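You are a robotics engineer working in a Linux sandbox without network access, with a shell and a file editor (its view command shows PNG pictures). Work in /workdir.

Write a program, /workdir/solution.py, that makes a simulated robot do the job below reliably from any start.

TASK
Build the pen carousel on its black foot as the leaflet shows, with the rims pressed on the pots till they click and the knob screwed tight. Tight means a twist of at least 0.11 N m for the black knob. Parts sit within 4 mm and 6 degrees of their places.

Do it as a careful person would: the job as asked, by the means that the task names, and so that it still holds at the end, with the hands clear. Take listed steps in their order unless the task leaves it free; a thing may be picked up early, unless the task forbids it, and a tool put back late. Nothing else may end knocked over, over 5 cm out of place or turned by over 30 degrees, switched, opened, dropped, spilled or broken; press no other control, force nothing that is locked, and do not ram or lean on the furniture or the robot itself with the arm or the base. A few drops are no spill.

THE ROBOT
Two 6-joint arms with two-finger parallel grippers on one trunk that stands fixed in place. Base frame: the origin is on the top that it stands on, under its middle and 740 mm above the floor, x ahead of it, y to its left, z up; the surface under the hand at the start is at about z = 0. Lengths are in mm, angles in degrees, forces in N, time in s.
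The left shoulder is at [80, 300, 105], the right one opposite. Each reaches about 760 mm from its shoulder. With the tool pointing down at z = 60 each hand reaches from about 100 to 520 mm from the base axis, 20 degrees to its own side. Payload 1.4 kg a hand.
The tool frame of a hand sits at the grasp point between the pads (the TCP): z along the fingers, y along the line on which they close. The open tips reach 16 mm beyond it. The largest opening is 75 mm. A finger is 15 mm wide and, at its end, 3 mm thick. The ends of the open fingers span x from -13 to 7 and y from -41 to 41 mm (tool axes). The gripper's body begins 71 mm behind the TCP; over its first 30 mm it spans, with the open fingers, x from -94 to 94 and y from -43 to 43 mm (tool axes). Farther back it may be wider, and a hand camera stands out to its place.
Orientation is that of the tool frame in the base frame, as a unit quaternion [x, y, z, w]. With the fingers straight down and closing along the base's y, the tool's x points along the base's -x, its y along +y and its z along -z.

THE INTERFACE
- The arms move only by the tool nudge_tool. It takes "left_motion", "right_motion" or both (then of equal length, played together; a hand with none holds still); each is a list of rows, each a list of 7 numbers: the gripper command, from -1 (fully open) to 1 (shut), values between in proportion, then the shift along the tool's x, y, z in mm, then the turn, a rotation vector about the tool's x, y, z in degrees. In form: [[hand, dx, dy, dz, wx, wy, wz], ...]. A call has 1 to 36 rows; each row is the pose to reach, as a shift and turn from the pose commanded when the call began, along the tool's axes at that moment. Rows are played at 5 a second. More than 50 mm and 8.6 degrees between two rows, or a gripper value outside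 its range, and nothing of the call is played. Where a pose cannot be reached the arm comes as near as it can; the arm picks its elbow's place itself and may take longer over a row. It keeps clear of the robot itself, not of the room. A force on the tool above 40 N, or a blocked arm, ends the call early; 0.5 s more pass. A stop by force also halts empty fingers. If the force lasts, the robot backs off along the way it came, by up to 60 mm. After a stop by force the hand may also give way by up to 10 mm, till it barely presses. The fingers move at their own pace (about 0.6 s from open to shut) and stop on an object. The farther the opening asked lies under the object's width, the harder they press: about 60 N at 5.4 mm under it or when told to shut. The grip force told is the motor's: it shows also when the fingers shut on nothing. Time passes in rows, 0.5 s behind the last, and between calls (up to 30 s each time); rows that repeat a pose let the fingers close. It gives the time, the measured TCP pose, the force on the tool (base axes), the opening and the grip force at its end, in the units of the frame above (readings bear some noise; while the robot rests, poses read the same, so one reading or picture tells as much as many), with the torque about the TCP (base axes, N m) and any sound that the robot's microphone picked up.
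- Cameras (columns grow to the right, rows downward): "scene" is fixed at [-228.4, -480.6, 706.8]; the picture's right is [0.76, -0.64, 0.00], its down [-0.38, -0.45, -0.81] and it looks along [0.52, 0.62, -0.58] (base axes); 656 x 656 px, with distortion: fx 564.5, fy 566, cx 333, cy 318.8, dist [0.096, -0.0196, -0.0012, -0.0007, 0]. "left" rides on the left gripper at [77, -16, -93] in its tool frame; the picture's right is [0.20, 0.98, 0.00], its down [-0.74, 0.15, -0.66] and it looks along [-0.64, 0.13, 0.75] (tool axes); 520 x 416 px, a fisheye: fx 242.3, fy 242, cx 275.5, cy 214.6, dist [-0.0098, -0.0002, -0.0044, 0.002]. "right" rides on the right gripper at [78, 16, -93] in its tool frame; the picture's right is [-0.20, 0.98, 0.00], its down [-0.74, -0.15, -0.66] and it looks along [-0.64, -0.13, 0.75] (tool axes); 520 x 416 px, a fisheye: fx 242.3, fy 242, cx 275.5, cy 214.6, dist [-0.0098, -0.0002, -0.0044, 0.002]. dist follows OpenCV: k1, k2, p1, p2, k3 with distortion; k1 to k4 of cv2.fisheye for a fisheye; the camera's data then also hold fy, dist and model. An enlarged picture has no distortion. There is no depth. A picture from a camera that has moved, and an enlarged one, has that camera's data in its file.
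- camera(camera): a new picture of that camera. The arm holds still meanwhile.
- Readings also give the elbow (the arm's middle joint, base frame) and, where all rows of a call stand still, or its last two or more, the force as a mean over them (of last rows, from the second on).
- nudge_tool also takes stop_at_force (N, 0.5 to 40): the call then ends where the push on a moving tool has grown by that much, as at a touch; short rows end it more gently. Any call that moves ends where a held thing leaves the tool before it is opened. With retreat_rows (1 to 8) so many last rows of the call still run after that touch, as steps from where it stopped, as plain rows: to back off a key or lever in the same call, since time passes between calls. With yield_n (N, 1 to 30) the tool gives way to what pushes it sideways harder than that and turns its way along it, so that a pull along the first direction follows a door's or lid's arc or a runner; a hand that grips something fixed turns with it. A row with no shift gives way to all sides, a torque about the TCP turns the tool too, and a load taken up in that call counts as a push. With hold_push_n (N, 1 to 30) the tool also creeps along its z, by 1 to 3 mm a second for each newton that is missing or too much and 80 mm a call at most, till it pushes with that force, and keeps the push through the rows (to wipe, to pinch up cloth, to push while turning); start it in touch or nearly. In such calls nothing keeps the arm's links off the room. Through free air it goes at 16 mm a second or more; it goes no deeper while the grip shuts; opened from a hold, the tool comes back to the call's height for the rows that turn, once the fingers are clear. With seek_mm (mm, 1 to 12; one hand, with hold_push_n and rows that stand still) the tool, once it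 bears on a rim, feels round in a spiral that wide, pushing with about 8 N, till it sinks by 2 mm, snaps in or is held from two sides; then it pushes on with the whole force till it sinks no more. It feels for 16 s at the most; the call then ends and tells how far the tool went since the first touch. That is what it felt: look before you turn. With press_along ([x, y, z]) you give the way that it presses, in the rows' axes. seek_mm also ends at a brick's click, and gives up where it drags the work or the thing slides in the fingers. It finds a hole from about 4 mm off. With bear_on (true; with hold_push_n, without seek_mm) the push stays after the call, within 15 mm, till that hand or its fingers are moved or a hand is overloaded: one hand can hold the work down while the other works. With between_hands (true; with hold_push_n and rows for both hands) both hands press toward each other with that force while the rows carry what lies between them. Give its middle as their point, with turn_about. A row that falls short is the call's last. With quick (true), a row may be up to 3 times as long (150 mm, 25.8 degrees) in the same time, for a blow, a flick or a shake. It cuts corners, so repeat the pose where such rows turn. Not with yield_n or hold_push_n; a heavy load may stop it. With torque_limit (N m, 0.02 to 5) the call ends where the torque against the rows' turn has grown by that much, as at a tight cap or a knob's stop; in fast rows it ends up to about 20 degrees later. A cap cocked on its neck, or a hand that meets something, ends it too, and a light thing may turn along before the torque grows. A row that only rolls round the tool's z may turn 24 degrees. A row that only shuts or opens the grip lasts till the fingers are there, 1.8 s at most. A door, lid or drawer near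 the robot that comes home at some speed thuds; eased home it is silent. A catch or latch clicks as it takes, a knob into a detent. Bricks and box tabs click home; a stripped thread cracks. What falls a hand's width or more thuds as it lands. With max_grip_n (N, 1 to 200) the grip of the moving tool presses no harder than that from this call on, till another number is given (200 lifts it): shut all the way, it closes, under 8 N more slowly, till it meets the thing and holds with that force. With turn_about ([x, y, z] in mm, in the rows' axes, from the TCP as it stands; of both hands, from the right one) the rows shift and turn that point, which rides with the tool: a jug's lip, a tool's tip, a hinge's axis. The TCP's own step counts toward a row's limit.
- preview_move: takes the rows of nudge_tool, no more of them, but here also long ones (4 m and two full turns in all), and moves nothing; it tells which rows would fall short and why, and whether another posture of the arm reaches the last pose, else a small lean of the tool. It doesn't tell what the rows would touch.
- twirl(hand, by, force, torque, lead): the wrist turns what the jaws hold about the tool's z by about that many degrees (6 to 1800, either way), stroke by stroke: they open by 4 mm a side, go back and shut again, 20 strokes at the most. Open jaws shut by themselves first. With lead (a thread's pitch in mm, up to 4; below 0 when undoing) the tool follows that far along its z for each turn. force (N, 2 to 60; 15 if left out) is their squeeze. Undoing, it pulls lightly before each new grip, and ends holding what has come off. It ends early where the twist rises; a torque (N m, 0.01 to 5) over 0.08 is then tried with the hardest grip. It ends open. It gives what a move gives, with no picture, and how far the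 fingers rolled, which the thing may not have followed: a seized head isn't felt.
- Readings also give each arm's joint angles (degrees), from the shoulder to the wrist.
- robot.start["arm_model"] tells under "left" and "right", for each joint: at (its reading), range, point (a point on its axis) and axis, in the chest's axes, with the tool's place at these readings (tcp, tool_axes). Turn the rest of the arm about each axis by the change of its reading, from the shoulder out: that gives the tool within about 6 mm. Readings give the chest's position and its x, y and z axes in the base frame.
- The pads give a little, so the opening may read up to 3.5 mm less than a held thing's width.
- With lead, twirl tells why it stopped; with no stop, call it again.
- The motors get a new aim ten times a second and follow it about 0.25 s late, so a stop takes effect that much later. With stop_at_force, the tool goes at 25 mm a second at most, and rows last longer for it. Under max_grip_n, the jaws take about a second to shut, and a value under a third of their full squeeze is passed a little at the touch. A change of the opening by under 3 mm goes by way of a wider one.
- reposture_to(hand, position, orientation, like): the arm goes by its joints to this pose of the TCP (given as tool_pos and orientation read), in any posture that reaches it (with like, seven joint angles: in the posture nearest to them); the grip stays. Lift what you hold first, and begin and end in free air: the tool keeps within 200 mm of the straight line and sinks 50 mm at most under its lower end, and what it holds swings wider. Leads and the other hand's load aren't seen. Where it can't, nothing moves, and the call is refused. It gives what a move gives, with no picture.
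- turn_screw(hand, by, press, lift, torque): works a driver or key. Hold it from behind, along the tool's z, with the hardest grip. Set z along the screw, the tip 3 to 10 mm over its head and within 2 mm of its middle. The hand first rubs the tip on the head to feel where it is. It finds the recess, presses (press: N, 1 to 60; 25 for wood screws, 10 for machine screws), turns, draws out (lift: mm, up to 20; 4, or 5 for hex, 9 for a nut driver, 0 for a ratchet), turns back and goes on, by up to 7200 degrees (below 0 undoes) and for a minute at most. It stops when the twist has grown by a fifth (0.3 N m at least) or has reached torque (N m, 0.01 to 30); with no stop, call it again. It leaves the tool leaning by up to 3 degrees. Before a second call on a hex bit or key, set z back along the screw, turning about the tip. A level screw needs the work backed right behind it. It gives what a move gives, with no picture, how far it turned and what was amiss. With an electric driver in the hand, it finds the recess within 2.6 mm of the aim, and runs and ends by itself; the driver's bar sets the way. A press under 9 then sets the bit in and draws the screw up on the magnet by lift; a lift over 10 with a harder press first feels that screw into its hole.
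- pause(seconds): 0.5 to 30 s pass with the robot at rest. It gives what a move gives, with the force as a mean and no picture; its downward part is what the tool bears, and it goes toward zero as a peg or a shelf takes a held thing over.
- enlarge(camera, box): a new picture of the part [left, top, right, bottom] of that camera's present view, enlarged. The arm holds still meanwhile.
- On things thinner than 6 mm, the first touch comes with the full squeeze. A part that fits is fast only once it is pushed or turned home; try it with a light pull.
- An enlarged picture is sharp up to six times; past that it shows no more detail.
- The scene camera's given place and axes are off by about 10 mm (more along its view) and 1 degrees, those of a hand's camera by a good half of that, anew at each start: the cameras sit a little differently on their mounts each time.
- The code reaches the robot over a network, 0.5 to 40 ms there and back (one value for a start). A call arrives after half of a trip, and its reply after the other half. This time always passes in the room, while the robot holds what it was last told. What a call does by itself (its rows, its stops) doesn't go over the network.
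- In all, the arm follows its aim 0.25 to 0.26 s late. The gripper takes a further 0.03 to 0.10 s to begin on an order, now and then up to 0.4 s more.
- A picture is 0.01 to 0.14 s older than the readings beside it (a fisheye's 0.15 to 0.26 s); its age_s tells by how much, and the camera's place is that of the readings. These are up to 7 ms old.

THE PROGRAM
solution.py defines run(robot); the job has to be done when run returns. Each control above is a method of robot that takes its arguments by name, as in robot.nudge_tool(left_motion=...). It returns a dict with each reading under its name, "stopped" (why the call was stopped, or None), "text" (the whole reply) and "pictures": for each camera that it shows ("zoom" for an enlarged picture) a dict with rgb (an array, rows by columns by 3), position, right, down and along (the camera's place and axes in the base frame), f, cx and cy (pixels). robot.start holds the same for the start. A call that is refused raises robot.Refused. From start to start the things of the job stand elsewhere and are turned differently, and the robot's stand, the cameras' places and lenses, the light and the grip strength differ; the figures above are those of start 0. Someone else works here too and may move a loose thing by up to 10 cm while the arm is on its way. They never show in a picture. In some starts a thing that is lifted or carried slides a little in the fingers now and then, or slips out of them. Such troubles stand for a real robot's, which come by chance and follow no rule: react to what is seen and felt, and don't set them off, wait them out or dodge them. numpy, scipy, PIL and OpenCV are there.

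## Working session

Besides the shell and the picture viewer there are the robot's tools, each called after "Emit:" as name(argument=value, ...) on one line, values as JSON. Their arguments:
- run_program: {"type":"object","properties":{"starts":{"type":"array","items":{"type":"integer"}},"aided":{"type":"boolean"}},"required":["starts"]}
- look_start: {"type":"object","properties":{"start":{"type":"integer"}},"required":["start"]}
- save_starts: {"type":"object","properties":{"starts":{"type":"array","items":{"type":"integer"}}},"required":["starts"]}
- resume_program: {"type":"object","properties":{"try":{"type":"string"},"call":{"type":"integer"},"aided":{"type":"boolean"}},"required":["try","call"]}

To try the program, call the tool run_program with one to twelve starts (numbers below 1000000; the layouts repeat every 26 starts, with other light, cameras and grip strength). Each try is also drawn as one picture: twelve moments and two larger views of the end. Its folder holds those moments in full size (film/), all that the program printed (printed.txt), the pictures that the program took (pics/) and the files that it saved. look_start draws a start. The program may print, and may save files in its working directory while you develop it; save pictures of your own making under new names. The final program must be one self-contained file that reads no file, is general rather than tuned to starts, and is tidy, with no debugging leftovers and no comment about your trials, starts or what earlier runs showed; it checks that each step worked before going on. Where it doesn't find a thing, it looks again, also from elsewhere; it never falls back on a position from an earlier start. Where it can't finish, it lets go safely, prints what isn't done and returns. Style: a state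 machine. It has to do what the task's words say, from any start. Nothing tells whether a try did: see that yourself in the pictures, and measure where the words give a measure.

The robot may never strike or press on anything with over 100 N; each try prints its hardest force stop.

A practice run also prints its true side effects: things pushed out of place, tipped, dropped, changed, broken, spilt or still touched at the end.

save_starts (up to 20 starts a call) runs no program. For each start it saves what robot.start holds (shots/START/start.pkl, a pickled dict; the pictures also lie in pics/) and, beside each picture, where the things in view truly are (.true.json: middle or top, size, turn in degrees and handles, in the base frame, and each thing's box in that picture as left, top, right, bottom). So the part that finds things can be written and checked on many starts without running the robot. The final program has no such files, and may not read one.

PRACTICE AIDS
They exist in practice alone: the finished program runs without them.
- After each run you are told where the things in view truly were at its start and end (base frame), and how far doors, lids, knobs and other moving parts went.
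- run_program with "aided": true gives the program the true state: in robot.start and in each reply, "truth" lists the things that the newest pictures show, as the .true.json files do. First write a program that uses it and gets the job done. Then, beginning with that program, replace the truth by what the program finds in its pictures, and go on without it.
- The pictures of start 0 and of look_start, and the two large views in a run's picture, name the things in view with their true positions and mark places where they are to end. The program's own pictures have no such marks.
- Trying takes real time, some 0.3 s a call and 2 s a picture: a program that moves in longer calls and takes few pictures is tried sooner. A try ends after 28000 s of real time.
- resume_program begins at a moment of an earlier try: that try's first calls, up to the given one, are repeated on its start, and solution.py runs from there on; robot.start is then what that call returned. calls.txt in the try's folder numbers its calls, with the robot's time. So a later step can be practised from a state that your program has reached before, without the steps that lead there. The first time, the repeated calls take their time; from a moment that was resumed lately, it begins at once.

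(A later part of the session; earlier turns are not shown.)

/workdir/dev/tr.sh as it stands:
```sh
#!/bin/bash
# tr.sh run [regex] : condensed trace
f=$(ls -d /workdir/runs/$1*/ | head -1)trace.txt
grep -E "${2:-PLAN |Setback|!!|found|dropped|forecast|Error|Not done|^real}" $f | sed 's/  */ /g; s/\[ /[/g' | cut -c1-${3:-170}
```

```bash
cd /workdir && dev/tr.sh 013
```

```text
 #7 t=8 found foot [319.77 224.7 ] 0.9
 #7 t=8 found blue ring [463.73 323.58] 0.87
 #7 t=8 found pot [330.32 88.32] 0.84
 #7 t=8 found dish [140.53 136.08] 0.81
 #7 t=8 found knob [202.08 291.5 ] 0.75
 #7 t=8 found collar [484.35 272.44] 0.74
 #7 t=8 found pot [436.12 169.38] 0.65
 #7 t=8 found sleeve [461.51 427.15] 0.61
 #7 t=8 found turntable [328.29 419.33] 0.58
 #19 t=32 found rim [467.77 -0.68] 0.77
 #21 t=36 found rim [363.79 -7.75] 0.61
 #26 t=49 found pot [244.83 -58.01] 0.81
 #26 t=49 found rim [152.07 18.76] 0.71
 #34 t=56 PLAN blue ring [459.28 322.67] -> [315.89 224.66 15.92] left 35 165 165 68 0.0 2.0
Setback: the blue ring meets something on its way down
 #78 t=115 PLAN turntable [323.75 422.15] -> [313.79 221.93 28.04] left 35 195 195 40 0.0 1.6
 #111 t=164 PLAN pot [430.68 168.31] -> [285.04 271.89 34.25] left 30 180 150 0 0.0 0.3
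 #139 t=204 PLAN pot [325.87 94.81] -> [282.93 183.15 33.63] left 30 135 210 0 0.0 0.6
 #172 t=249 PLAN pot [247.59 -46.39] -> [366.36 229.36 33.18] left 20 120 180 0 0.0 0.4
 #200 t=286 PLAN rim [363.28 5.62] -> [283.08 278.32 111.64] left 35 135 165 0 0.0 0.3
 !! call 232 None ['heard: snap']
 !! call 238 None ["left hand out of reach, approached as far as the arm can: row 1 (row 1: the arm would meet the robot's body; short by 5.0 mm and 1.0 degrees)"]
 !! call 240 None ["left hand out of reach, approached as far as the arm can: row 1 (row 1: the arm would meet the robot's body; short by 25.0 mm and 6.0 degrees)"]
 !! call 242 None ["left hand out of reach, approached as far as the arm can: row 1 (row 1: the arm would meet the robot's body; short by 33.0 mm and 8.0 degrees)"]
 !! call 246 None ["left hand out of reach, approached as far as the arm can: row 1 (row 1: the arm would meet the robot's body; short by 25.0 mm and 7.0 degrees)"]
 #247 t=340 PLAN rim [153.51 28.64] -> [284.64 180.15 111.57] left 35 105 195 0 0.0 0.5
Setback: the sleeve is no longer where it was
 #287 t=369 found sleeve [449.96 434.86] 0.72
 #289 t=369 PLAN rim [153.56 28.53] -> [284.63 180.19 111.6 ] right 35 255 240 0 0.0 0.4
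 !! call 321 None ['heard: snap']
 #326 t=416 forecast rim inf False
 #326 t=416 forecast sleeve inf False
 #326 t=416 forecast dish inf False
 #326 t=416 forecast collar inf False
 #326 t=416 forecast knob 4.8 False
Setback: no hand can bring the rim to its place
 #328 t=438 forecast rim inf False
 #328 t=438 forecast sleeve inf False
 #328 t=438 forecast dish inf False
 #328 t=438 forecast collar inf False
 #328 t=438 forecast knob 4.8 False
Setback: no hand can bring the rim to its place
 #329 t=459 forecast rim inf False
 #329 t=459 forecast sleeve inf False
 #329 t=459 forecast dish inf False
 #329 t=459 forecast collar inf False
 #329 t=459 forecast knob 4.8 False
Setback: no hand can bring the rim to its place
 #330 t=481 forecast rim inf False
 #330 t=481 forecast sleeve inf False
 #330 t=481 forecast dish inf False
 #330 t=481 forecast collar inf False
 #330 t=481 forecast knob 4.8 False
Setback: no hand can bring the rim to its place
 #331 t=502 forecast rim inf False
 #331 t=502 forecast sleeve inf False
 #331 t=502 forecast dish inf False
 #331 t=502 forecast collar inf False
 #331 t=502 forecast knob 4.8 False
Setback: no hand can bring the rim to its place
 #332 t=522 forecast rim inf False
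 #332 t=522 forecast sleeve inf False
 #332 t=522 forecast dish inf False
 #332 t=522 forecast collar inf False
 #332 t=522 forecast knob 4.8 False
Setback: no hand can bring the rim to its place
 #333 t=543 forecast rim inf False
 #333 t=543 forecast sleeve inf False
 #333 t=543 forecast dish inf False
 #333 t=543 forecast collar inf False
 #333 t=543 forecast knob 4.8 False
Setback: no hand can bring the rim to its place
 #334 t=564 forecast rim inf False
 #334 t=564 forecast sleeve inf False
 #334 t=564 forecast dish inf False
 #334 t=564 forecast collar inf False
 #334 t=564 forecast knob 4.8 False
Setback: no hand can bring the rim to its place
 #335 t=586 forecast rim inf False
 #335 t=586 forecast sleeve inf False
 #335 t=586 forecast dish inf False
 #335 t=586 forecast collar inf False
 #335 t=586 forecast knob 4.8 False
Setback: no hand can bring the rim to its place
 #336 t=606 forecast rim inf False
 #336 t=606 forecast sleeve inf False
 #336 t=606 forecast dish inf False
 #336 t=606 forecast collar inf False
 #336 t=606 forecast knob 4.8 False
Setback: no hand can bring the rim to its place
Not done: the rim isn't fitted.
Not done: the sleeve isn't fitted.
Not done: the dish isn't fitted.
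Not done: the collar isn't fitted.
Not done: the knob isn't fitted.
real 849 cpu 282 calls 337 t 629.5
```

```bash
cd /workdir && wc -l src/*.py && cat src/10_geometry.py src/20_shapes.py
```

```text
  161 src/10_geometry.py
  169 src/20_shapes.py
  144 src/30_robot_model.py
  230 src/40_vision.py
  293 src/50_world.py
  271 src/60_arm.py
  308 src/70_planner.py
  110 src/80_scout.py
  266 src/90_builder.py
 1952 total
"""Builds the pen carousel on its foot, in the order of the leaflet.

Every part is a solid of revolution. Its outline is fitted to the pictures, and one Kalman filter
turns these fits into the poses of the parts and the errors of the arms and cameras. A state
machine (Builder) fetches each part, lines it up by eye, sets it in place and checks the result.
Lengths are in mm and angles in degrees; poses are 4 x 4 matrices.
"""
import enum
import itertools
import math
from dataclasses import dataclass

import cv2
import numpy as np
from scipy.sparse.csgraph import dijkstra
from scipy.spatial import ConvexHull
from scipy.spatial.distance import cdist
from scipy.spatial.transform import Rotation

# ---------------------------------------------------------------------------------------------
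# Poses
# ---------------------------------------------------------------------------------------------

RAD = math.pi / 180
UP = np.array([0.0, 0.0, 1.0])
norm = np.linalg.norm


def rot_x(angle):
    c, s = math.cos(angle * RAD), math.sin(angle * RAD)
    return np.array([[1, 0, 0], [0, c, -s], [0, s, c]])


def rot_y(angle):
    c, s = math.cos(angle * RAD), math.sin(angle * RAD)
    return np.array([[c, 0, s], [0, 1, 0], [-s, 0, c]])


def rot_z(angle):
    c, s = math.cos(angle * RAD), math.sin(angle * RAD)
    return np.array([[c, -s, 0], [s, c, 0], [0, 0, 1]])


def make_pose(position=(0, 0, 0), rotation=None):
    pose = np.eye(4)
    pose[:3, 3] = position
    if rotation is not None:
        pose[:3, :3] = rotation
    return pose


def inverse(pose):
    return make_pose(-pose[:3, :3].T @ pose[:3, 3], pose[:3, :3].T)


def transform(pose, points):
    return np.asarray(points, float) @ pose[:3, :3].T + pose[:3, 3]


def shifted(pose, shift):
    return make_pose(pose[:3, 3] + shift, pose[:3, :3])


def twist_pose(twist):
    """The pose of a twist: a shift and a rotation vector."""
    return make_pose(twist[:3], cv2.Rodrigues(twist[3:] * RAD)[0])


def pose_twist(pose):
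    return np.r_[pose[:3, 3], Rotation.from_matrix(pose[:3, :3]).as_rotvec(degrees=True)]


def wrap(angle, period=360):
    return (angle + period / 2) % period - period / 2


def heading(vector):
    return math.atan2(vector[1], vector[0]) / RAD


def lean(pose):
    """The angle between a pose's z axis and the vertical."""
    return math.acos(min(1.0, max(-1.0, pose[2, 2]))) / RAD


def unit(vectors):
    return vectors / (norm(vectors, axis=-1, keepdims=True) + 1e-12)


# ---------------------------------------------------------------------------------------------
# The Kalman filter
# ---------------------------------------------------------------------------------------------

class Frame:
    """A pose, and how it moves (as a twist in its own axes) with the filter's unknowns."""

    def __init__(self, pose, slope=None):
        self.pose = pose
        self.slope = np.zeros((6, Belief.SIZE)) if slope is None else slope

    @staticmethod
    def carry(slope, pose):
        back, (x, y, z) = pose[:3, :3].T, pose[:3, 3] * RAD
        lever = np.array([[0, z, -y], [-z, 0, x], [y, -x, 0]])
        return np.vstack([back @ (slope[:3] + lever @ slope[3:]), back @ slope[3:]])

    def __matmul__(self, other):
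        return Frame(self.pose @ other.pose, self.carry(self.slope, other.pose) + other.slope)

    def inverse(self):
        back = inverse(self.pose)
        return Frame(back, -self.carry(self.slope, back))


class Belief:
    """Mean and covariance of all unknowns, handed out in slots of six."""

    SIZE = 174

    def __init__(self):
        self.mean = np.zeros(self.SIZE)
        self.cov = np.zeros((self.SIZE, self.SIZE))
        self.used = 0

    def slot(self, sigma=0.0, mean=0.0):
        slot = slice(self.used, self.used + 6)
        self.used += 6
        self.reset(slot, sigma)
        self.mean[slot] = mean
        return slot

    def reset(self, slot, sigma, keep=0.0):
        """Forgets a slot, all but the share `keep`."""
        self.mean[slot] *= keep
        self.cov[slot] *= keep
        self.cov[:, slot] *= keep
        self.loosen(slot, np.multiply(sigma, math.sqrt(1 - keep ** 2)))

    def loosen(self, slot, sigma, pose=np.eye(4)):
        """Adds doubt to a slot. The sigmas hold in axes in which the slot's own have this pose."""
        root = Frame.carry(np.eye(6) * sigma, pose)
        self.cov[slot, slot] += root @ root.T

    def frame(self, slot):
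        frame = Frame(twist_pose(self.mean[slot]))
        frame.slope[:, slot] = np.eye(6)
        frame.slope[:3, slot.start:slot.start + 3] = frame.pose[:3, :3].T
        return frame

    def spread(self, frame):
        return frame.slope @ self.cov @ frame.slope.T

    def update(self, frame, information, pull):
        """Takes in a measurement of a frame's twist, given in information form."""
        cross = self.cov @ frame.slope.T
        gain = cross @ np.linalg.inv(np.eye(6) + information @ frame.slope @ cross)
        self.mean += gain @ pull
        self.cov -= gain @ information @ cross.T
        self.cov = (self.cov + self.cov.T) / 2


# ---------------------------------------------------------------------------------------------
# The shapes of the parts
# ---------------------------------------------------------------------------------------------

class Solid:
    """A solid of revolution about a vertical axis through `at`.

    profile: its section as (radius, height) corners; circles: the sharp edges (radius, height);
    walls: the faces that show as straight outlines (radius, height, radius, height).
    """

    CELLS = 4

    def __init__(self, profile, circles, walls=(), at=(0, 0), coloured=True):
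        self.profile = np.array(profile, float)
        self.circles, self.walls, self.coloured = circles, walls, coloured
        self.at = np.array([*at, 0.0])
        self.radius, self.top = self.profile.max(0)
        middle = int(self.radius * self.CELLS) + 12
        grid = np.zeros((int(self.top * self.CELLS) + 12, 2 * middle), np.uint8)
        for side in (1, -1):
            corners = self.profile * [side * self.CELLS, self.CELLS] + [middle, 4]
            cv2.fillPoly(grid, [np.round(corners * 16).astype(np.int32)], 1, shift=4)
        self.inside = cv2.erode(grid, np.ones((3, 3), np.uint8))[:, middle:] > 0

    def hides(self, points, eye):
        """Which of the points it hides from the eye."""
        start = points - self.at
        length = norm(eye - points, axis=1)
        ray = (eye - points) / length[:, None]
        a = (ray[:, :2] ** 2).sum(1) + 1e-9
        b = (start[:, :2] * ray[:, :2]).sum(1)
        root = np.sqrt(np.maximum(b * b - a * ((start[:, :2] ** 2).sum(1) - self.radius ** 2), 0))
        ends = (np.array([[0], [self.top]]) - start[:, 2]) / (ray[:, 2] + 1e-12)
        enter = np.maximum(np.maximum((-b - root) / a, ends.min(0)), 1.0)
        leave = np.minimum(np.minimum((-b + root) / a, ends.max(0)), length)
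        hidden = leave > enter
        if hidden.any():
            steps = np.linspace(enter[hidden], leave[hidden], 48, axis=1)
            way = (start[hidden, None] + steps[..., None] * ray[hidden, None]) * self.CELLS
            rows = np.round(way[..., 2] + 4).astype(int)
            columns = np.round(np.hypot(way[..., 0], way[..., 1])).astype(int)
            hidden[hidden] = self.inside[rows, columns].any(1)
        return hidden

    def curves(self, eye, spacing):
        """Points and tangents of each circle and of each wall's two outlines."""
        for radius, height in self.circles:
            count = int(np.clip(2 * math.pi * radius / spacing, 10, 100))
            angle = np.linspace(0, 2 * math.pi, count, endpoint=False)
            c, s, zero = np.cos(angle), np.sin(angle), np.zeros(count)
            yield self.at + np.stack([radius * c, radius * s, height + zero], 1), np.stack([-s, c, zero], 1)
        eye = eye - self.at
        distance = math.hypot(eye[0], eye[1]) + 1e-9
        for r0, z0, r1, z1 in self.walls:
            flare = (r1 - r0) / (z1 - z0)
            cosine = (r0 + flare * (eye[2] - z0)) / distance
            count = int(np.clip((z1 - z0) * distance / norm(eye - z1 * UP) / spacing, 1, 50))
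            rise = (z1 - z0) * (np.arange(count if abs(cosine) < 1 else 0) + 0.5)[:, None] / count
            points, tangents = [], []
            for side in (1, -1):
                out = rot_z(heading(eye) + side * math.acos(min(1, max(-1, cosine))) / RAD)[:, 0]
                points.append(self.at + r0 * out + z0 * UP + rise * (UP + flare * out))
                tangents.append(np.ones_like(rise) * (UP + flare * out))
            yield np.vstack(points), np.vstack(tangents)

    def skin(self, spacing):
        """Points spread evenly over its surface, each followed by its normal."""
        rows = []
        for a, b in zip(self.profile, np.roll(self.profile, -1, 0)):
            index = np.arange(round(math.pi * (a[0] + b[0]) * norm(b - a) / spacing ** 2))[:, None]
            corner, along = a + (0.15 + 0.7 * (index + 0.5) / max(len(index), 1)) * (b - a), unit(b - a)
            out = np.hstack([np.cos(2.4 * index), np.sin(2.4 * index), 0 * index])
            rows.append(np.hstack([self.at + corner[:, :1] * out + corner[:, 1:] * UP, along[1] * out - along[0] * UP]))
        return np.vstack(rows)


@dataclass
class Outline:
    """Points on a thing's visible edges, in its own axes, with the curve that each belongs to."""

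    points: np.ndarray
    tangents: np.ndarray
    outward: np.ndarray
    curve: np.ndarray

    def only(self, chosen):
        return Outline(self.points[chosen], self.tangents[chosen], self.outward[chosen], self.curve[chosen])


class Kind:
    """A kind of part. It is gripped `grip_height` over its bottom, where it is `width` wide."""

    def __init__(self, name, colour, solids, width=0.0, grip_height=0.0, squeeze=15):
        self.name, self.colour, self.solids = name, colour, solids
        self.width, self.grip_height, self.squeeze = width, grip_height, squeeze
        self.radius, self.opening = solids[0].radius, width + 16
        self.height = max(solid.top for solid in solids)
        spacing = math.sqrt(self.radius * (self.radius + solids[0].top)) / 5
        self.skin, self.normals = np.hsplit(np.vstack([solid.skin(spacing) for solid in solids if solid.coloured]), 2)

    def hides(self, points, eye):
        return np.any([solid.hides(points, eye) for solid in self.solids], 0)

    def columns(self, pose):
        """Upright cylinders (x, y, radius, top) that cover it at a pose."""
        for solid in self.solids:
            low, high = transform(pose, [solid.at, solid.at + solid.top * UP])
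            yield (*(low + high)[:2] / 2, solid.radius + norm((high - low)[:2]) / 2,
                   max(low[2], high[2]) + solid.radius * math.sin(lean(pose) * RAD))

    def facing(self, eye):
        """The points of its surface that face the eye squarely enough to show their colour."""
        points = self.skin[(unit(eye - self.skin) * self.normals).sum(1) > 0.5]
        return points[~self.hides(points, eye)]

    def outline(self, eye, spacing):
        curves = [(points, tangents, unit((points - solid.at) * [1, 1, 0]))
                  for solid in self.solids for points, tangents in solid.curves(eye, spacing)]
        number = np.repeat(np.arange(len(curves)), [len(curve[0]) for curve in curves])
        outline = Outline(*(np.vstack(column) for column in zip(*curves)), number)
        return outline.only(~self.hides(outline.points, eye))


BORE = 5.35
POST_TOP = 168.0
FOOT_TOP = 16.0
DISC_TOP = 6.0
SOCKET_TOP = 18.0
DISH_FLOOR = 3.0
RIM_DEPTH = 8.0
SOCKETS = [rot_z(angle) @ [55.0, 0, 0] for angle in (90, 210, 330)]


def tube(radius, height, base=0.0):
    return Solid([(BORE, 0), (radius, 0), (radius, height), (BORE + 1.2, height), (BORE, height - 1.2)],
                 [(radius - 0.1, height - 0.2), (radius - 0.1, base + 0.2), (BORE, height - 1.2)],
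                 [(radius, base, radius, height)])


def socket(at):
    return Solid([(25.5, 0), (29, 0), (29, SOCKET_TOP), (25.5, SOCKET_TOP)],
                 [(29, SOCKET_TOP), (25.5, SOCKET_TOP), (29, DISC_TOP)], [(29, DISC_TOP, 29, SOCKET_TOP)], at[:2])


FOOT = Kind("foot", "black", [
    Solid([(0, 0), (60, 0), (60, FOOT_TOP), (0, FOOT_TOP)], [(60, 0), (59.5, FOOT_TOP - 1)], [(60, 0, 60, 13)]),
    Solid([(0, 0), (5, 0), (5, 157), (3, 159), (3, POST_TOP), (0, POST_TOP)], [],
          [(5, 30, 5, 157), (3, 159, 3, 167)], coloured=False)])
RING = Kind("blue ring", "blue", [tube(17, 12)], 34, 12)
TURNTABLE = Kind("turntable", "wood", [
    Solid([(0, 0), (87, 0), (87, DISC_TOP), (0, DISC_TOP)], [(87, 0), (87, DISC_TOP)]),
    tube(12, 38, DISC_TOP), *map(socket, SOCKETS)], 24, 28, squeeze=40)
POT = Kind("pot", "beige", [
    Solid([(0, 0), (23.5, 0), (26, 85), (24.4, 85), (22, 2), (0, 2)],
          [(26, 85), (24.4, 85), (23.5, 0)], [(23.5, 0, 26, 85)])], 52, 76)
RIM = Kind("rim", "black", [
    Solid([(26, 0), (29.2, 0), (28, 12), (22.8, 12), (22.8, RIM_DEPTH), (26, RIM_DEPTH)],
          [(28, 12), (22.8, 12), (29.2, 0), (26, 0)], [(29.2, 0, 28, 12)])], 58, 12)
SLEEVE = Kind("sleeve", "silver", [tube(10.5, 62)], 21, 56)
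DISH = Kind("dish", "red", [
    Solid([(BORE, 0), (22, 0), (26, 3), (26, 15), (23.5, 15), (23.5, DISH_FLOOR), (BORE, DISH_FLOOR)],
          [(26, 15), (23.5, 15), (26, 3), (BORE, 0)], [(26, 3, 26, 15)])], 52, 13)
COLLAR = Kind("collar", "brass", [tube(9.5, 26)], 19, 21)
KNOB = Kind("knob", "black", [
    Solid([(0, 0), (10, 0), (10, 5), (14, 6), (15, 20), (13, 26), (0, 26)],
          [(13, 26), (14, 6)], [(14, 6, 15, 20)])], 29, 17)
```

```bash
cd /workdir && cat src/30_robot_model.py src/40_vision.py
```

```text
# ---------------------------------------------------------------------------------------------
# The shape of the robot
# ---------------------------------------------------------------------------------------------

JOINT_LOW = np.array([-148.0, -88, 26, -88, 2, -118])
JOINT_HIGH = np.array([173.0, 118, 175, 88, 178, 118])
UPPER_ARM, FOREARM, FOREARM_KINK, WRIST_LINK = 264.0, 252.24, 13.76, 74.3
WRIST_TO_TCP = np.array([44.0, 0, 166])
PAD = np.array([-1.0, 0, 10])
FULL_OPENING = 75.0


def arm_base(side):
    return np.array([60, 300 * side, 105.1])


def arm_chain(joints, side):
    """The tool's pose, and a point on each joint's axis with that axis, seen from the arm's base."""
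    turn = rot_z(-side * joints[0])
    shoulder = 20 * turn[:, 0]
    elbow = shoulder + UPPER_ARM * (turn @ rot_y(joints[1])[:, 2])
    pitch = elbow + FOREARM * (turn @ rot_y(joints[1] + joints[2] - FOREARM_KINK)[:, 2])
    link = turn @ rot_y(joints[1] + joints[2] + joints[3])
    wrist = pitch + WRIST_LINK * link[:, 2]
    tool = link @ rot_x(-side * (joints[4] - 90)) @ rot_z(-side * joints[5])
    points = np.array([np.zeros(3), shoulder, elbow, pitch, wrist, wrist])
    axes = np.array([-side * UP, turn[:, 1], turn[:, 1], turn[:, 1], -side * link[:, 0], -side * tool[:, 2]])
    return make_pose(wrist + tool @ WRIST_TO_TCP, tool), points, axes


def arm_joints(tool, side):
    """The joint angles for a tool pose seen from the arm's base, or None if it is too far."""
    wrist = tool[:3, 3] - tool[:3, :3] @ WRIST_TO_TCP
    bearing = heading(wrist)
    local = rot_z(-bearing) @ tool[:3, :3]
    pitch = math.atan2(local[0, 2], local[2, 2]) % (2 * math.pi)
    out = math.hypot(wrist[0], wrist[1]) - 20 - WRIST_LINK * math.sin(pitch)
    up = wrist[2] - WRIST_LINK * math.cos(pitch)
    cosine = (out ** 2 + up ** 2 - UPPER_ARM ** 2 - FOREARM ** 2) / (2 * UPPER_ARM * FOREARM)
    if abs(cosine) > 1:
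        return None
    bend = math.acos(cosine)
    lift = (math.atan2(out, up) - math.atan2(FOREARM * math.sin(bend), UPPER_ARM + FOREARM * cosine)) / RAD
    elbow = bend / RAD + FOREARM_KINK
    return np.array([-side * bearing, lift, elbow, pitch / RAD - lift - elbow,
                     90 + side * math.asin(min(1.0, max(-1.0, local[1, 2]))) / RAD,
                     -side * math.atan2(local[1, 0], local[1, 1]) / RAD])


def arm_jacobian(joints, side):
    """The tool's twist, in base axes, for one degree of each joint."""
    tool, points, axes = arm_chain(joints, side)
    return np.hstack([np.cross(axes, tool[:3, 3] - points) * RAD, axes]).T


def hand_rotation(azimuth, tilt, roll=0.0):
    """Fingers down, the camera's side toward `azimuth`, then that side lowered by `tilt`."""
    return rot_z(azimuth) @ rot_y(tilt) @ rot_x(180 + roll)


def hand_pose(pad, azimuth, tilt):
    """The tool's pose that puts the middle of the pads at a point."""
    rotation = hand_rotation(azimuth, tilt)
    return make_pose(pad - rotation @ PAD, rotation)


def box_corners(*spans):
    return np.array(list(itertools.product(*spans)), float)


# A finger is given as (tool x, distance from its pad's face, tool z).
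FINGER_CORNERS = np.array([[5.54, 2.77, 16.06], [5.64, 7.55, -11.69], [6.86, 22.27, -49.88], [4.91, 0.1, 15.96],
                           [-5.7, 0.12, 15.97], [-18.46, 0.08, 1.49], [-49.63, 2.15, -33.12]])
FINGER_EDGES = [(0, 1, 14), (1, 2, 24), (3, 0, 3), (3, 4, 6), (4, 5, 10), (5, 6, 14)]
FINGER_HULLS = [ConvexHull(np.vstack(layers)).equations for layers in (
    [box_corners((-6, 5.5), (0, 3), (16,)), box_corners((-31, 5.7), (0, 7.6), (-12,))],
    [box_corners((-31, 5.7), (0, 7.6), (-12,)), box_corners((-68, 7), (2, 23), (-50, -62))])]
PALM_HULL = ConvexHull(box_corners((-98, 9), (-62, 62), (-90, -59))).equations


def finger_outline(opening):
    """The edges of the open fingers that stand out against the background for the hand's camera."""
    points, tangents = [], []
    for side in (1, -1):
        corners = (FINGER_CORNERS + [0, opening / 2, 0]) * [1, side, 1]
        for a, b, count in FINGER_EDGES:
            points.append(np.linspace(corners[a], corners[b], count + 4)[2:-2])
            tangents.append(np.tile(unit(corners[b] - corners[a]), (count, 1)))
    curve = np.repeat(np.arange(len(points)), [len(edge) for edge in points])
    points = np.vstack(points)
    return Outline(points, np.vstack(tangents), unit(points * [0, 1, 0]), curve)


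def hull_hides(planes, points, eye, margin):
    start = points @ planes[:, :3].T + planes[:, 3] - margin
    end = planes[:, :3] @ eye + planes[:, 3] - margin
    crossing = start / (start - end + 1e-12)
    enter = np.where(end < start, crossing, 0).max(1)
    leave = np.where(end > start, crossing, 1).min(1)
    return np.maximum(enter, 0) < np.minimum(leave, 1)


def gripper_hides(points, eye, opening, margin):
    """Which points the gripper hides from the eye, all in the tool's axes."""
    hidden = hull_hides(PALM_HULL, points, eye, margin)
    for side, planes in itertools.product((1, -1), FINGER_HULLS):
        mirror, pad = np.array([1, side, 1]), np.array([0, opening / 2, 0])
        hidden |= hull_hides(planes, points * mirror - pad, eye * mirror - pad, margin)
    return hidden


def finger_balls():
    balls = []
    for z in (14.5, 9, 3, -4, -12, -21, -31, -42, -54):
        radius = np.interp(z, (-50, -12, 16), (11.5, 3.8, 1.5))
        back = np.interp(z, (-54, -35, 16), (-97, -53, -6))
        count = math.ceil((6 - back) / (5 + radius))
        balls += [(x, radius, z, radius) for x in np.linspace(back + radius, 6 - radius, count)]
    return np.array(balls)


FINGER_BALLS = finger_balls()
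PALM_BALLS = np.array([(x, y, -75, 15) for x in np.linspace(-84, -5, 6) for y in np.linspace(-30, 30, 5)]
                      + [(-44, 0, z, 31) for z in (-100, -122, -144, -166)] + [(-80, 0, -98, 22)])


def hand_balls(opening, side):
    """Balls (x, y, z, radius) that cover the fingers, then the palm and camera, in the tool's axes."""
    finger = FINGER_BALLS + [0, opening / 2, 0, 0]
    stalk = np.linspace((-12, 0, -123, 8), (75, -15 * side, -105, 8), 9)
    return np.vstack([finger, finger * [1, -1, 1, 1], PALM_BALLS, stalk, [(85, -17 * side, -102, 18)]])


def ball_gaps(points, balls):
    return (cdist(points, balls[:, :3]) - balls[:, 3]).min(1)


def link_balls(points, axes, side):
    """Balls that cover the arm from its shoulder to its wrist."""
    centres = np.vstack([np.linspace(points[1], points[2], 8), np.linspace(points[2], points[3], 9)[1:],
                         (points[3] + points[4]) / 2, points[4] - 58 * side * axes[4]])
    return np.c_[centres, [40] * 7 + [52, 55, 50, 42, 38, 36, 34, 34, 40, 38, 38]]


# ---------------------------------------------------------------------------------------------
# Pictures
# ---------------------------------------------------------------------------------------------

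def ramp(value, zero, one):
    return np.clip((value - zero) / (one - zero), 0, 1)


def sample(image, pixels):
    pixels = pixels.astype(np.float32)
    return cv2.remap(image, pixels[..., 0], pixels[..., 1], cv2.INTER_LINEAR)


class Lens:
    """Where points, given in the camera's axes, show in its picture."""

    def __init__(self, picture):
        self.focal = np.array([picture["f"], picture.get("fy", picture["f"])])
        self.centre = np.array([picture["cx"], picture["cy"]])
        self.dist, self.fisheye = picture.get("dist"), picture.get("model") == "fisheye"
        self.size = np.array(picture["rgb"].shape[1::-1])

    def project(self, points):
        x, y, z, k = points[..., 0], points[..., 1], points[..., 2], self.dist
        if self.fisheye:
            radius = np.hypot(x, y) + 1e-9
            angle = np.arctan2(radius, z)
            t = angle * angle
            scale = angle * (1 + t * (k[0] + t * (k[1] + t * (k[2] + t * k[3])))) / radius
            u, v = x * scale, y * scale
        else:
            u, v = x / np.maximum(z, 1), y / np.maximum(z, 1)
            if self.dist is not None:
                t = np.minimum(u * u + v * v, 1.5)
                scale = 1 + t * (k[0] + t * (k[1] + t * k[4]))
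                u, v = (u * scale + 2 * k[2] * u * v + k[3] * (t + 2 * u * u),
                        v * scale + 2 * k[3] * u * v + k[2] * (t + 2 * v * v))
        return np.stack([u, v], -1) * self.focal + self.centre

    def shows(self, points, border=4):
        pixels = self.project(points)
        ahead = points[..., 2] > 0.48 * norm(points, axis=-1)
        return ahead & (pixels > border).all(-1) & (pixels < self.size - 1 - border).all(-1)


def picture_pose(picture):
    left, _, right = np.linalg.svd(np.c_[picture["right"], picture["down"], picture["along"]])
    return make_pose(picture["position"], left @ right)


def colour_cast(picture):
    """The colour that grey has in a wide picture, most of which is grey table and wall."""
    pixels = cv2.blur(picture["rgb"].astype(np.float32), (5, 5))[::3, ::3].reshape(-1, 3)
    pixels = pixels[pixels.sum(1) >= np.percentile(pixels.sum(1), 45)] + 1
    tints = pixels / pixels.mean(1, keepdims=True)
    cast = np.median(tints, 0)
    for width in (0.04, 0.03, 0.02, 0.02):
        cast = np.average(tints, 0, np.exp(-((tints - cast) ** 2).sum(1) / width ** 2) + 1e-12)
    return cast.astype(np.float32)


@dataclass
class Match:
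    """A fitted outline: its twist from the expected pose, what that tells, and how well it fits."""

    twist: np.ndarray
    information: np.ndarray
    pull: np.ndarray
    support: float
    surprise: float
    errors: dict
    colour: float = 1.0
    seen: float = 1.0

    @property
    def quality(self):
        return self.support * min(1.0, self.colour / 0.8)


class View:
    """One picture, with the means to fit an outline to it."""

    def __init__(self, picture, camera):
        self.camera, self.lens = camera, Lens(picture)
        self.image = picture["rgb"].astype(np.float32) / camera.cast
        self.image *= 140 / max(float(np.percentile(self.image[::4, ::4].max(2), 80)), 30.0)
        self.cache = {}
        self.gradient = self._gradient(cv2.GaussianBlur(self.image, (0, 0), 0.7 if self.lens.fisheye else 0.9))
        self.faint = max(1.5, 2.2 * float(np.percentile(norm(self.gradient[::4, ::4], axis=2), 40)))

    @staticmethod
    def _gradient(image):
        return np.dstack([cv2.Sobel(image, -1, 1, 0), cv2.Sobel(image, -1, 0, 1)]) / 8

    def _shrunk(self, level):
        if level not in self.cache:
            self.cache[level] = (cv2.pyrDown(self._shrunk(level - 1)) if level
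                                 else cv2.GaussianBlur(self.image, (0, 0), 0.7))
        return self.cache[level]

    def edge_map(self, level):
        """The direction of the edges, as the cosine and sine of twice its angle; small where there are none."""
        if ("edges", level) not in self.cache:
            gx, gy = np.split(self._gradient(self._shrunk(level)), 2, axis=2)
            xx, yy, xy = (gx * gx).sum(2), (gy * gy).sum(2), (gx * gy).sum(2)
            strongest = cv2.dilate(xx + yy, np.ones((3, 3), np.uint8))
            directions = np.dstack([xx - yy, 2 * xy]) / (strongest + 40)[..., None]
            self.cache["edges", level] = cv2.GaussianBlur(directions, (0, 0), 0.8)
        return self.cache["edges", level]

    def colour_map(self, colour, level=0):
        """How well each pixel agrees with a colour, from 0 to 1."""
        if (colour, level) not in self.cache:
            red, green, blue = cv2.split(self._shrunk(level))
            light = (red + green + blue) / 3
            warm, yellow = (red - green) / (light + 6), (green - blue) / (light + 6)
            tint = np.hypot(red - green, green - blue) / (light + 25)
            factors = {
                "blue": lambda: ramp(yellow, -0.15, -0.3) * ramp(warm, -0.05, -0.15),
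                "red": lambda: ramp(warm - yellow, 0.3, 0.6) * ramp(warm, 0.3, 0.5),
                "brass": lambda: ramp(yellow, 0.4, 0.55) * ramp(warm, 0.1, 0.2),
                "wood": lambda: ramp(warm, 0.14, 0.22) * ramp(yellow, 0.12, 0.2) * ramp(yellow, 0.7, 0.55),
                "beige": lambda: ramp(yellow, 0.05, 0.11) * ramp(yellow, 0.5, 0.38) * ramp(warm, 0.28, 0.19),
                "black": lambda: ramp(light, 75, 50) * ramp(tint, 0.3, 0.18),
                "silver": lambda: ramp(light, 15, 35) * ramp(tint, 0.35, 0.15),
            }
            self.cache[colour, level] = factors[colour]()
        return self.cache[colour, level]

    def _trace(self, pose, outline):
        """The outline's pixels and its normals there."""
        pixels = self.lens.project(transform(pose, outline.points))
        along = unit(self.lens.project(transform(pose, outline.points + 0.05 * outline.tangents)) - pixels)
        return pixels, along[:, ::-1] * [-1, 1]

    def _flow(self, pose, points):
        """How each point's pixel moves with the twist of the pose: points by 2 by 6."""
        local = transform(pose, points)
        pixels = self.lens.project(local)
        shift = np.stack([(self.lens.project(local + 0.05 * axis) - pixels) / 0.05 for axis in pose[:3, :3].T], 2)
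        return np.concatenate([shift, np.cross(points[:, None], shift) * RAD], 2)

    def guesses(self, pose, spread, outline, skin=None, colour=None, count=2):
        """Searches three sigmas round a pose. Gives the best twists with their scores, and the step in pixels."""
        outline = outline.only(np.unique(np.linspace(0, len(outline.points) - 1, 110).astype(int)))
        pixels, normals = self._trace(pose, outline)
        root = np.linalg.cholesky(spread + 1e-8 * np.eye(6))
        _, sizes, modes = np.linalg.svd(self._flow(pose, outline.points).reshape(-1, 6) @ root, full_matrices=False)
        reach = 3.2 * sizes / math.sqrt(len(pixels))
        step = max(1.4, float(np.sqrt(np.linalg.eigvalsh(np.cov(pixels.T))[0])) / 14)
        while np.prod(2 * np.round(reach / step) + 1) > 5000:
            step *= 1.1
        axes = [np.arange(-round(r / step), round(r / step) + 1) for r in reach]
        nodes = np.stack(np.meshgrid(*axes), -1).reshape(-1, 6)
        sigmas = nodes * step * 3.2 / np.maximum(reach, 1e-9)
        near = norm(np.maximum(abs(nodes) - 0.5, 0) * step / np.maximum(reach, 1e-9), axis=1) < 1.15
        nodes, twists = nodes[near], sigmas[near] @ modes @ root.T
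        turns = pose[:3, :3] @ Rotation.from_rotvec(twists[:, 3:], degrees=True).as_matrix()
        places = transform(pose, twists[:, :3])[:, None]
        level = max(0, round(math.log2(step / 1.4)))

        def gather(image, points):
            return sample(image, self.lens.project(points @ turns.transpose(0, 2, 1) + places) / 2 ** level)

        doubled = np.stack([normals[:, 0] ** 2 - normals[:, 1] ** 2, 2 * normals[:, 0] * normals[:, 1]], 1)
        scores = (gather(self.edge_map(level), outline.points) * doubled).sum(2).mean(1)
        if colour:
            scores *= gather(self.colour_map(colour, level), skin[::len(skin) // 40 + 1]).mean(1)
        found = []
        while len(found) < count and scores.max() > 0.08:
            best = scores.argmax()
            found.append((twists[best], float(scores[best])))
            scores[norm(nodes - nodes[best], axis=1) < 2.9] = 0
        return found, step

    def _edges(self, pixels, normals, reach):
        """The distance along each normal to the likeliest edge, and whether there is one."""
        offsets = np.arange(-math.ceil(reach) - 1, math.ceil(reach) + 2)
        where = pixels[:, None] + offsets[:, None] * normals[:, None]
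        if "gradient" not in self.cache:
            self.cache["gradient"] = [np.ascontiguousarray(half) for half in np.split(self.gradient, 2, axis=2)]
        gx, gy = (sample(half, where) for half in self.cache["gradient"])
        nx, ny = normals.T[:, :, None, None]
        across, along = norm(gx * nx + gy * ny, axis=2), norm(gx * ny - gy * nx, axis=2)[:, 1:-1]
        before, here, after = across[:, :-2], across[:, 1:-1], across[:, 2:]
        peak = (here >= before) & (here > after) & (here > self.faint) & (here > 1.6 * along)
        exact = offsets[1:-1] + np.where(peak, 0.5 * (before - after) / np.minimum(before - 2 * here + after, -1e-6), 0)
        merit = peak * np.sqrt(here) * np.exp(-(exact / reach) ** 2)
        best = np.arange(len(pixels)), merit.argmax(1)
        return exact[best], peak[best]

    def fit(self, pose, spread, outline_at, twist, reach):
        """Pulls an outline onto the picture's edges, starting from a twist.

        Each curve may be a little wider or higher than its model, so that it alone cannot fix the distance.
        """
        prior = np.linalg.inv(spread + 1e-6 * np.eye(6))
        outline = outline_at(pose @ twist_pose(twist))
        if len(outline.points) < 14:
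            return None
        pixel = float(np.median(norm(transform(pose, outline.points), axis=1))) / self.lens.focal[0]
        noise = 0.45 + 0.07 / pixel
        curves, member = np.unique(outline.curve, return_inverse=True)
        member = np.eye(len(curves))[member]
        slack = np.r_[[0.08 + 0.2 * pixel] * len(curves), [0.15 + 0.1 * pixel] * len(curves), 0.3, 0.3]
        for width in np.geomspace(max(reach, 3 * noise), 3 * noise, 4):
            now = pose @ twist_pose(twist)
            pixels, normals = self._trace(now, outline)
            gap, found = self._edges(pixels, normals, width)
            slope = (self._flow(now, outline.points) * normals[..., None]).sum(1)
            wider = (slope[:, :3] * outline.outward).sum(1)
            slope = np.hstack([slope[:, :3] @ twist_pose(twist)[:3, :3].T, slope[:, 3:],
                               member * wider[:, None], member * slope[:, 2:3], normals])
            goal, miss = gap + slope[:, :6] @ twist, gap
            for scale in (1.0, 0.7, 0.5, 0.5):
                weight = found / (1 + (miss / (scale * width)) ** 2) ** 2 / (width / 3) ** 2
                matrix, vector = slope.T @ (slope * weight[:, None]), slope.T @ (weight * goal)
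                matrix[6:, 6:] += np.diag(slack ** -2.0)
                others = np.linalg.solve(matrix[6:, 6:], np.c_[matrix[6:, :6], vector[6:]])
                information = matrix[:6, :6] - matrix[:6, 6:] @ others[:, :6]
                pull = vector[:6] - matrix[:6, 6:] @ others[:, 6]
                twist = np.linalg.solve(information + prior, pull)
                extra = others[:, 6] - others[:, :6] @ twist
                miss = goal - slope @ np.r_[twist, extra]
        support = float(np.mean(found & (abs(miss) < 1.7 * noise)))
        errors = {int(c): (extra[i], extra[len(curves) + i], member[:, i].sum(), member[:, i] @ (found & (abs(miss) < 1.7 * noise)), pixel) for i, c in enumerate(curves)}
        strain = float(((extra / slack) ** 2).sum())
        return Match(twist, information, pull, support * float(ramp(strain, 200, 25)), float(twist @ prior @ twist), errors)
```

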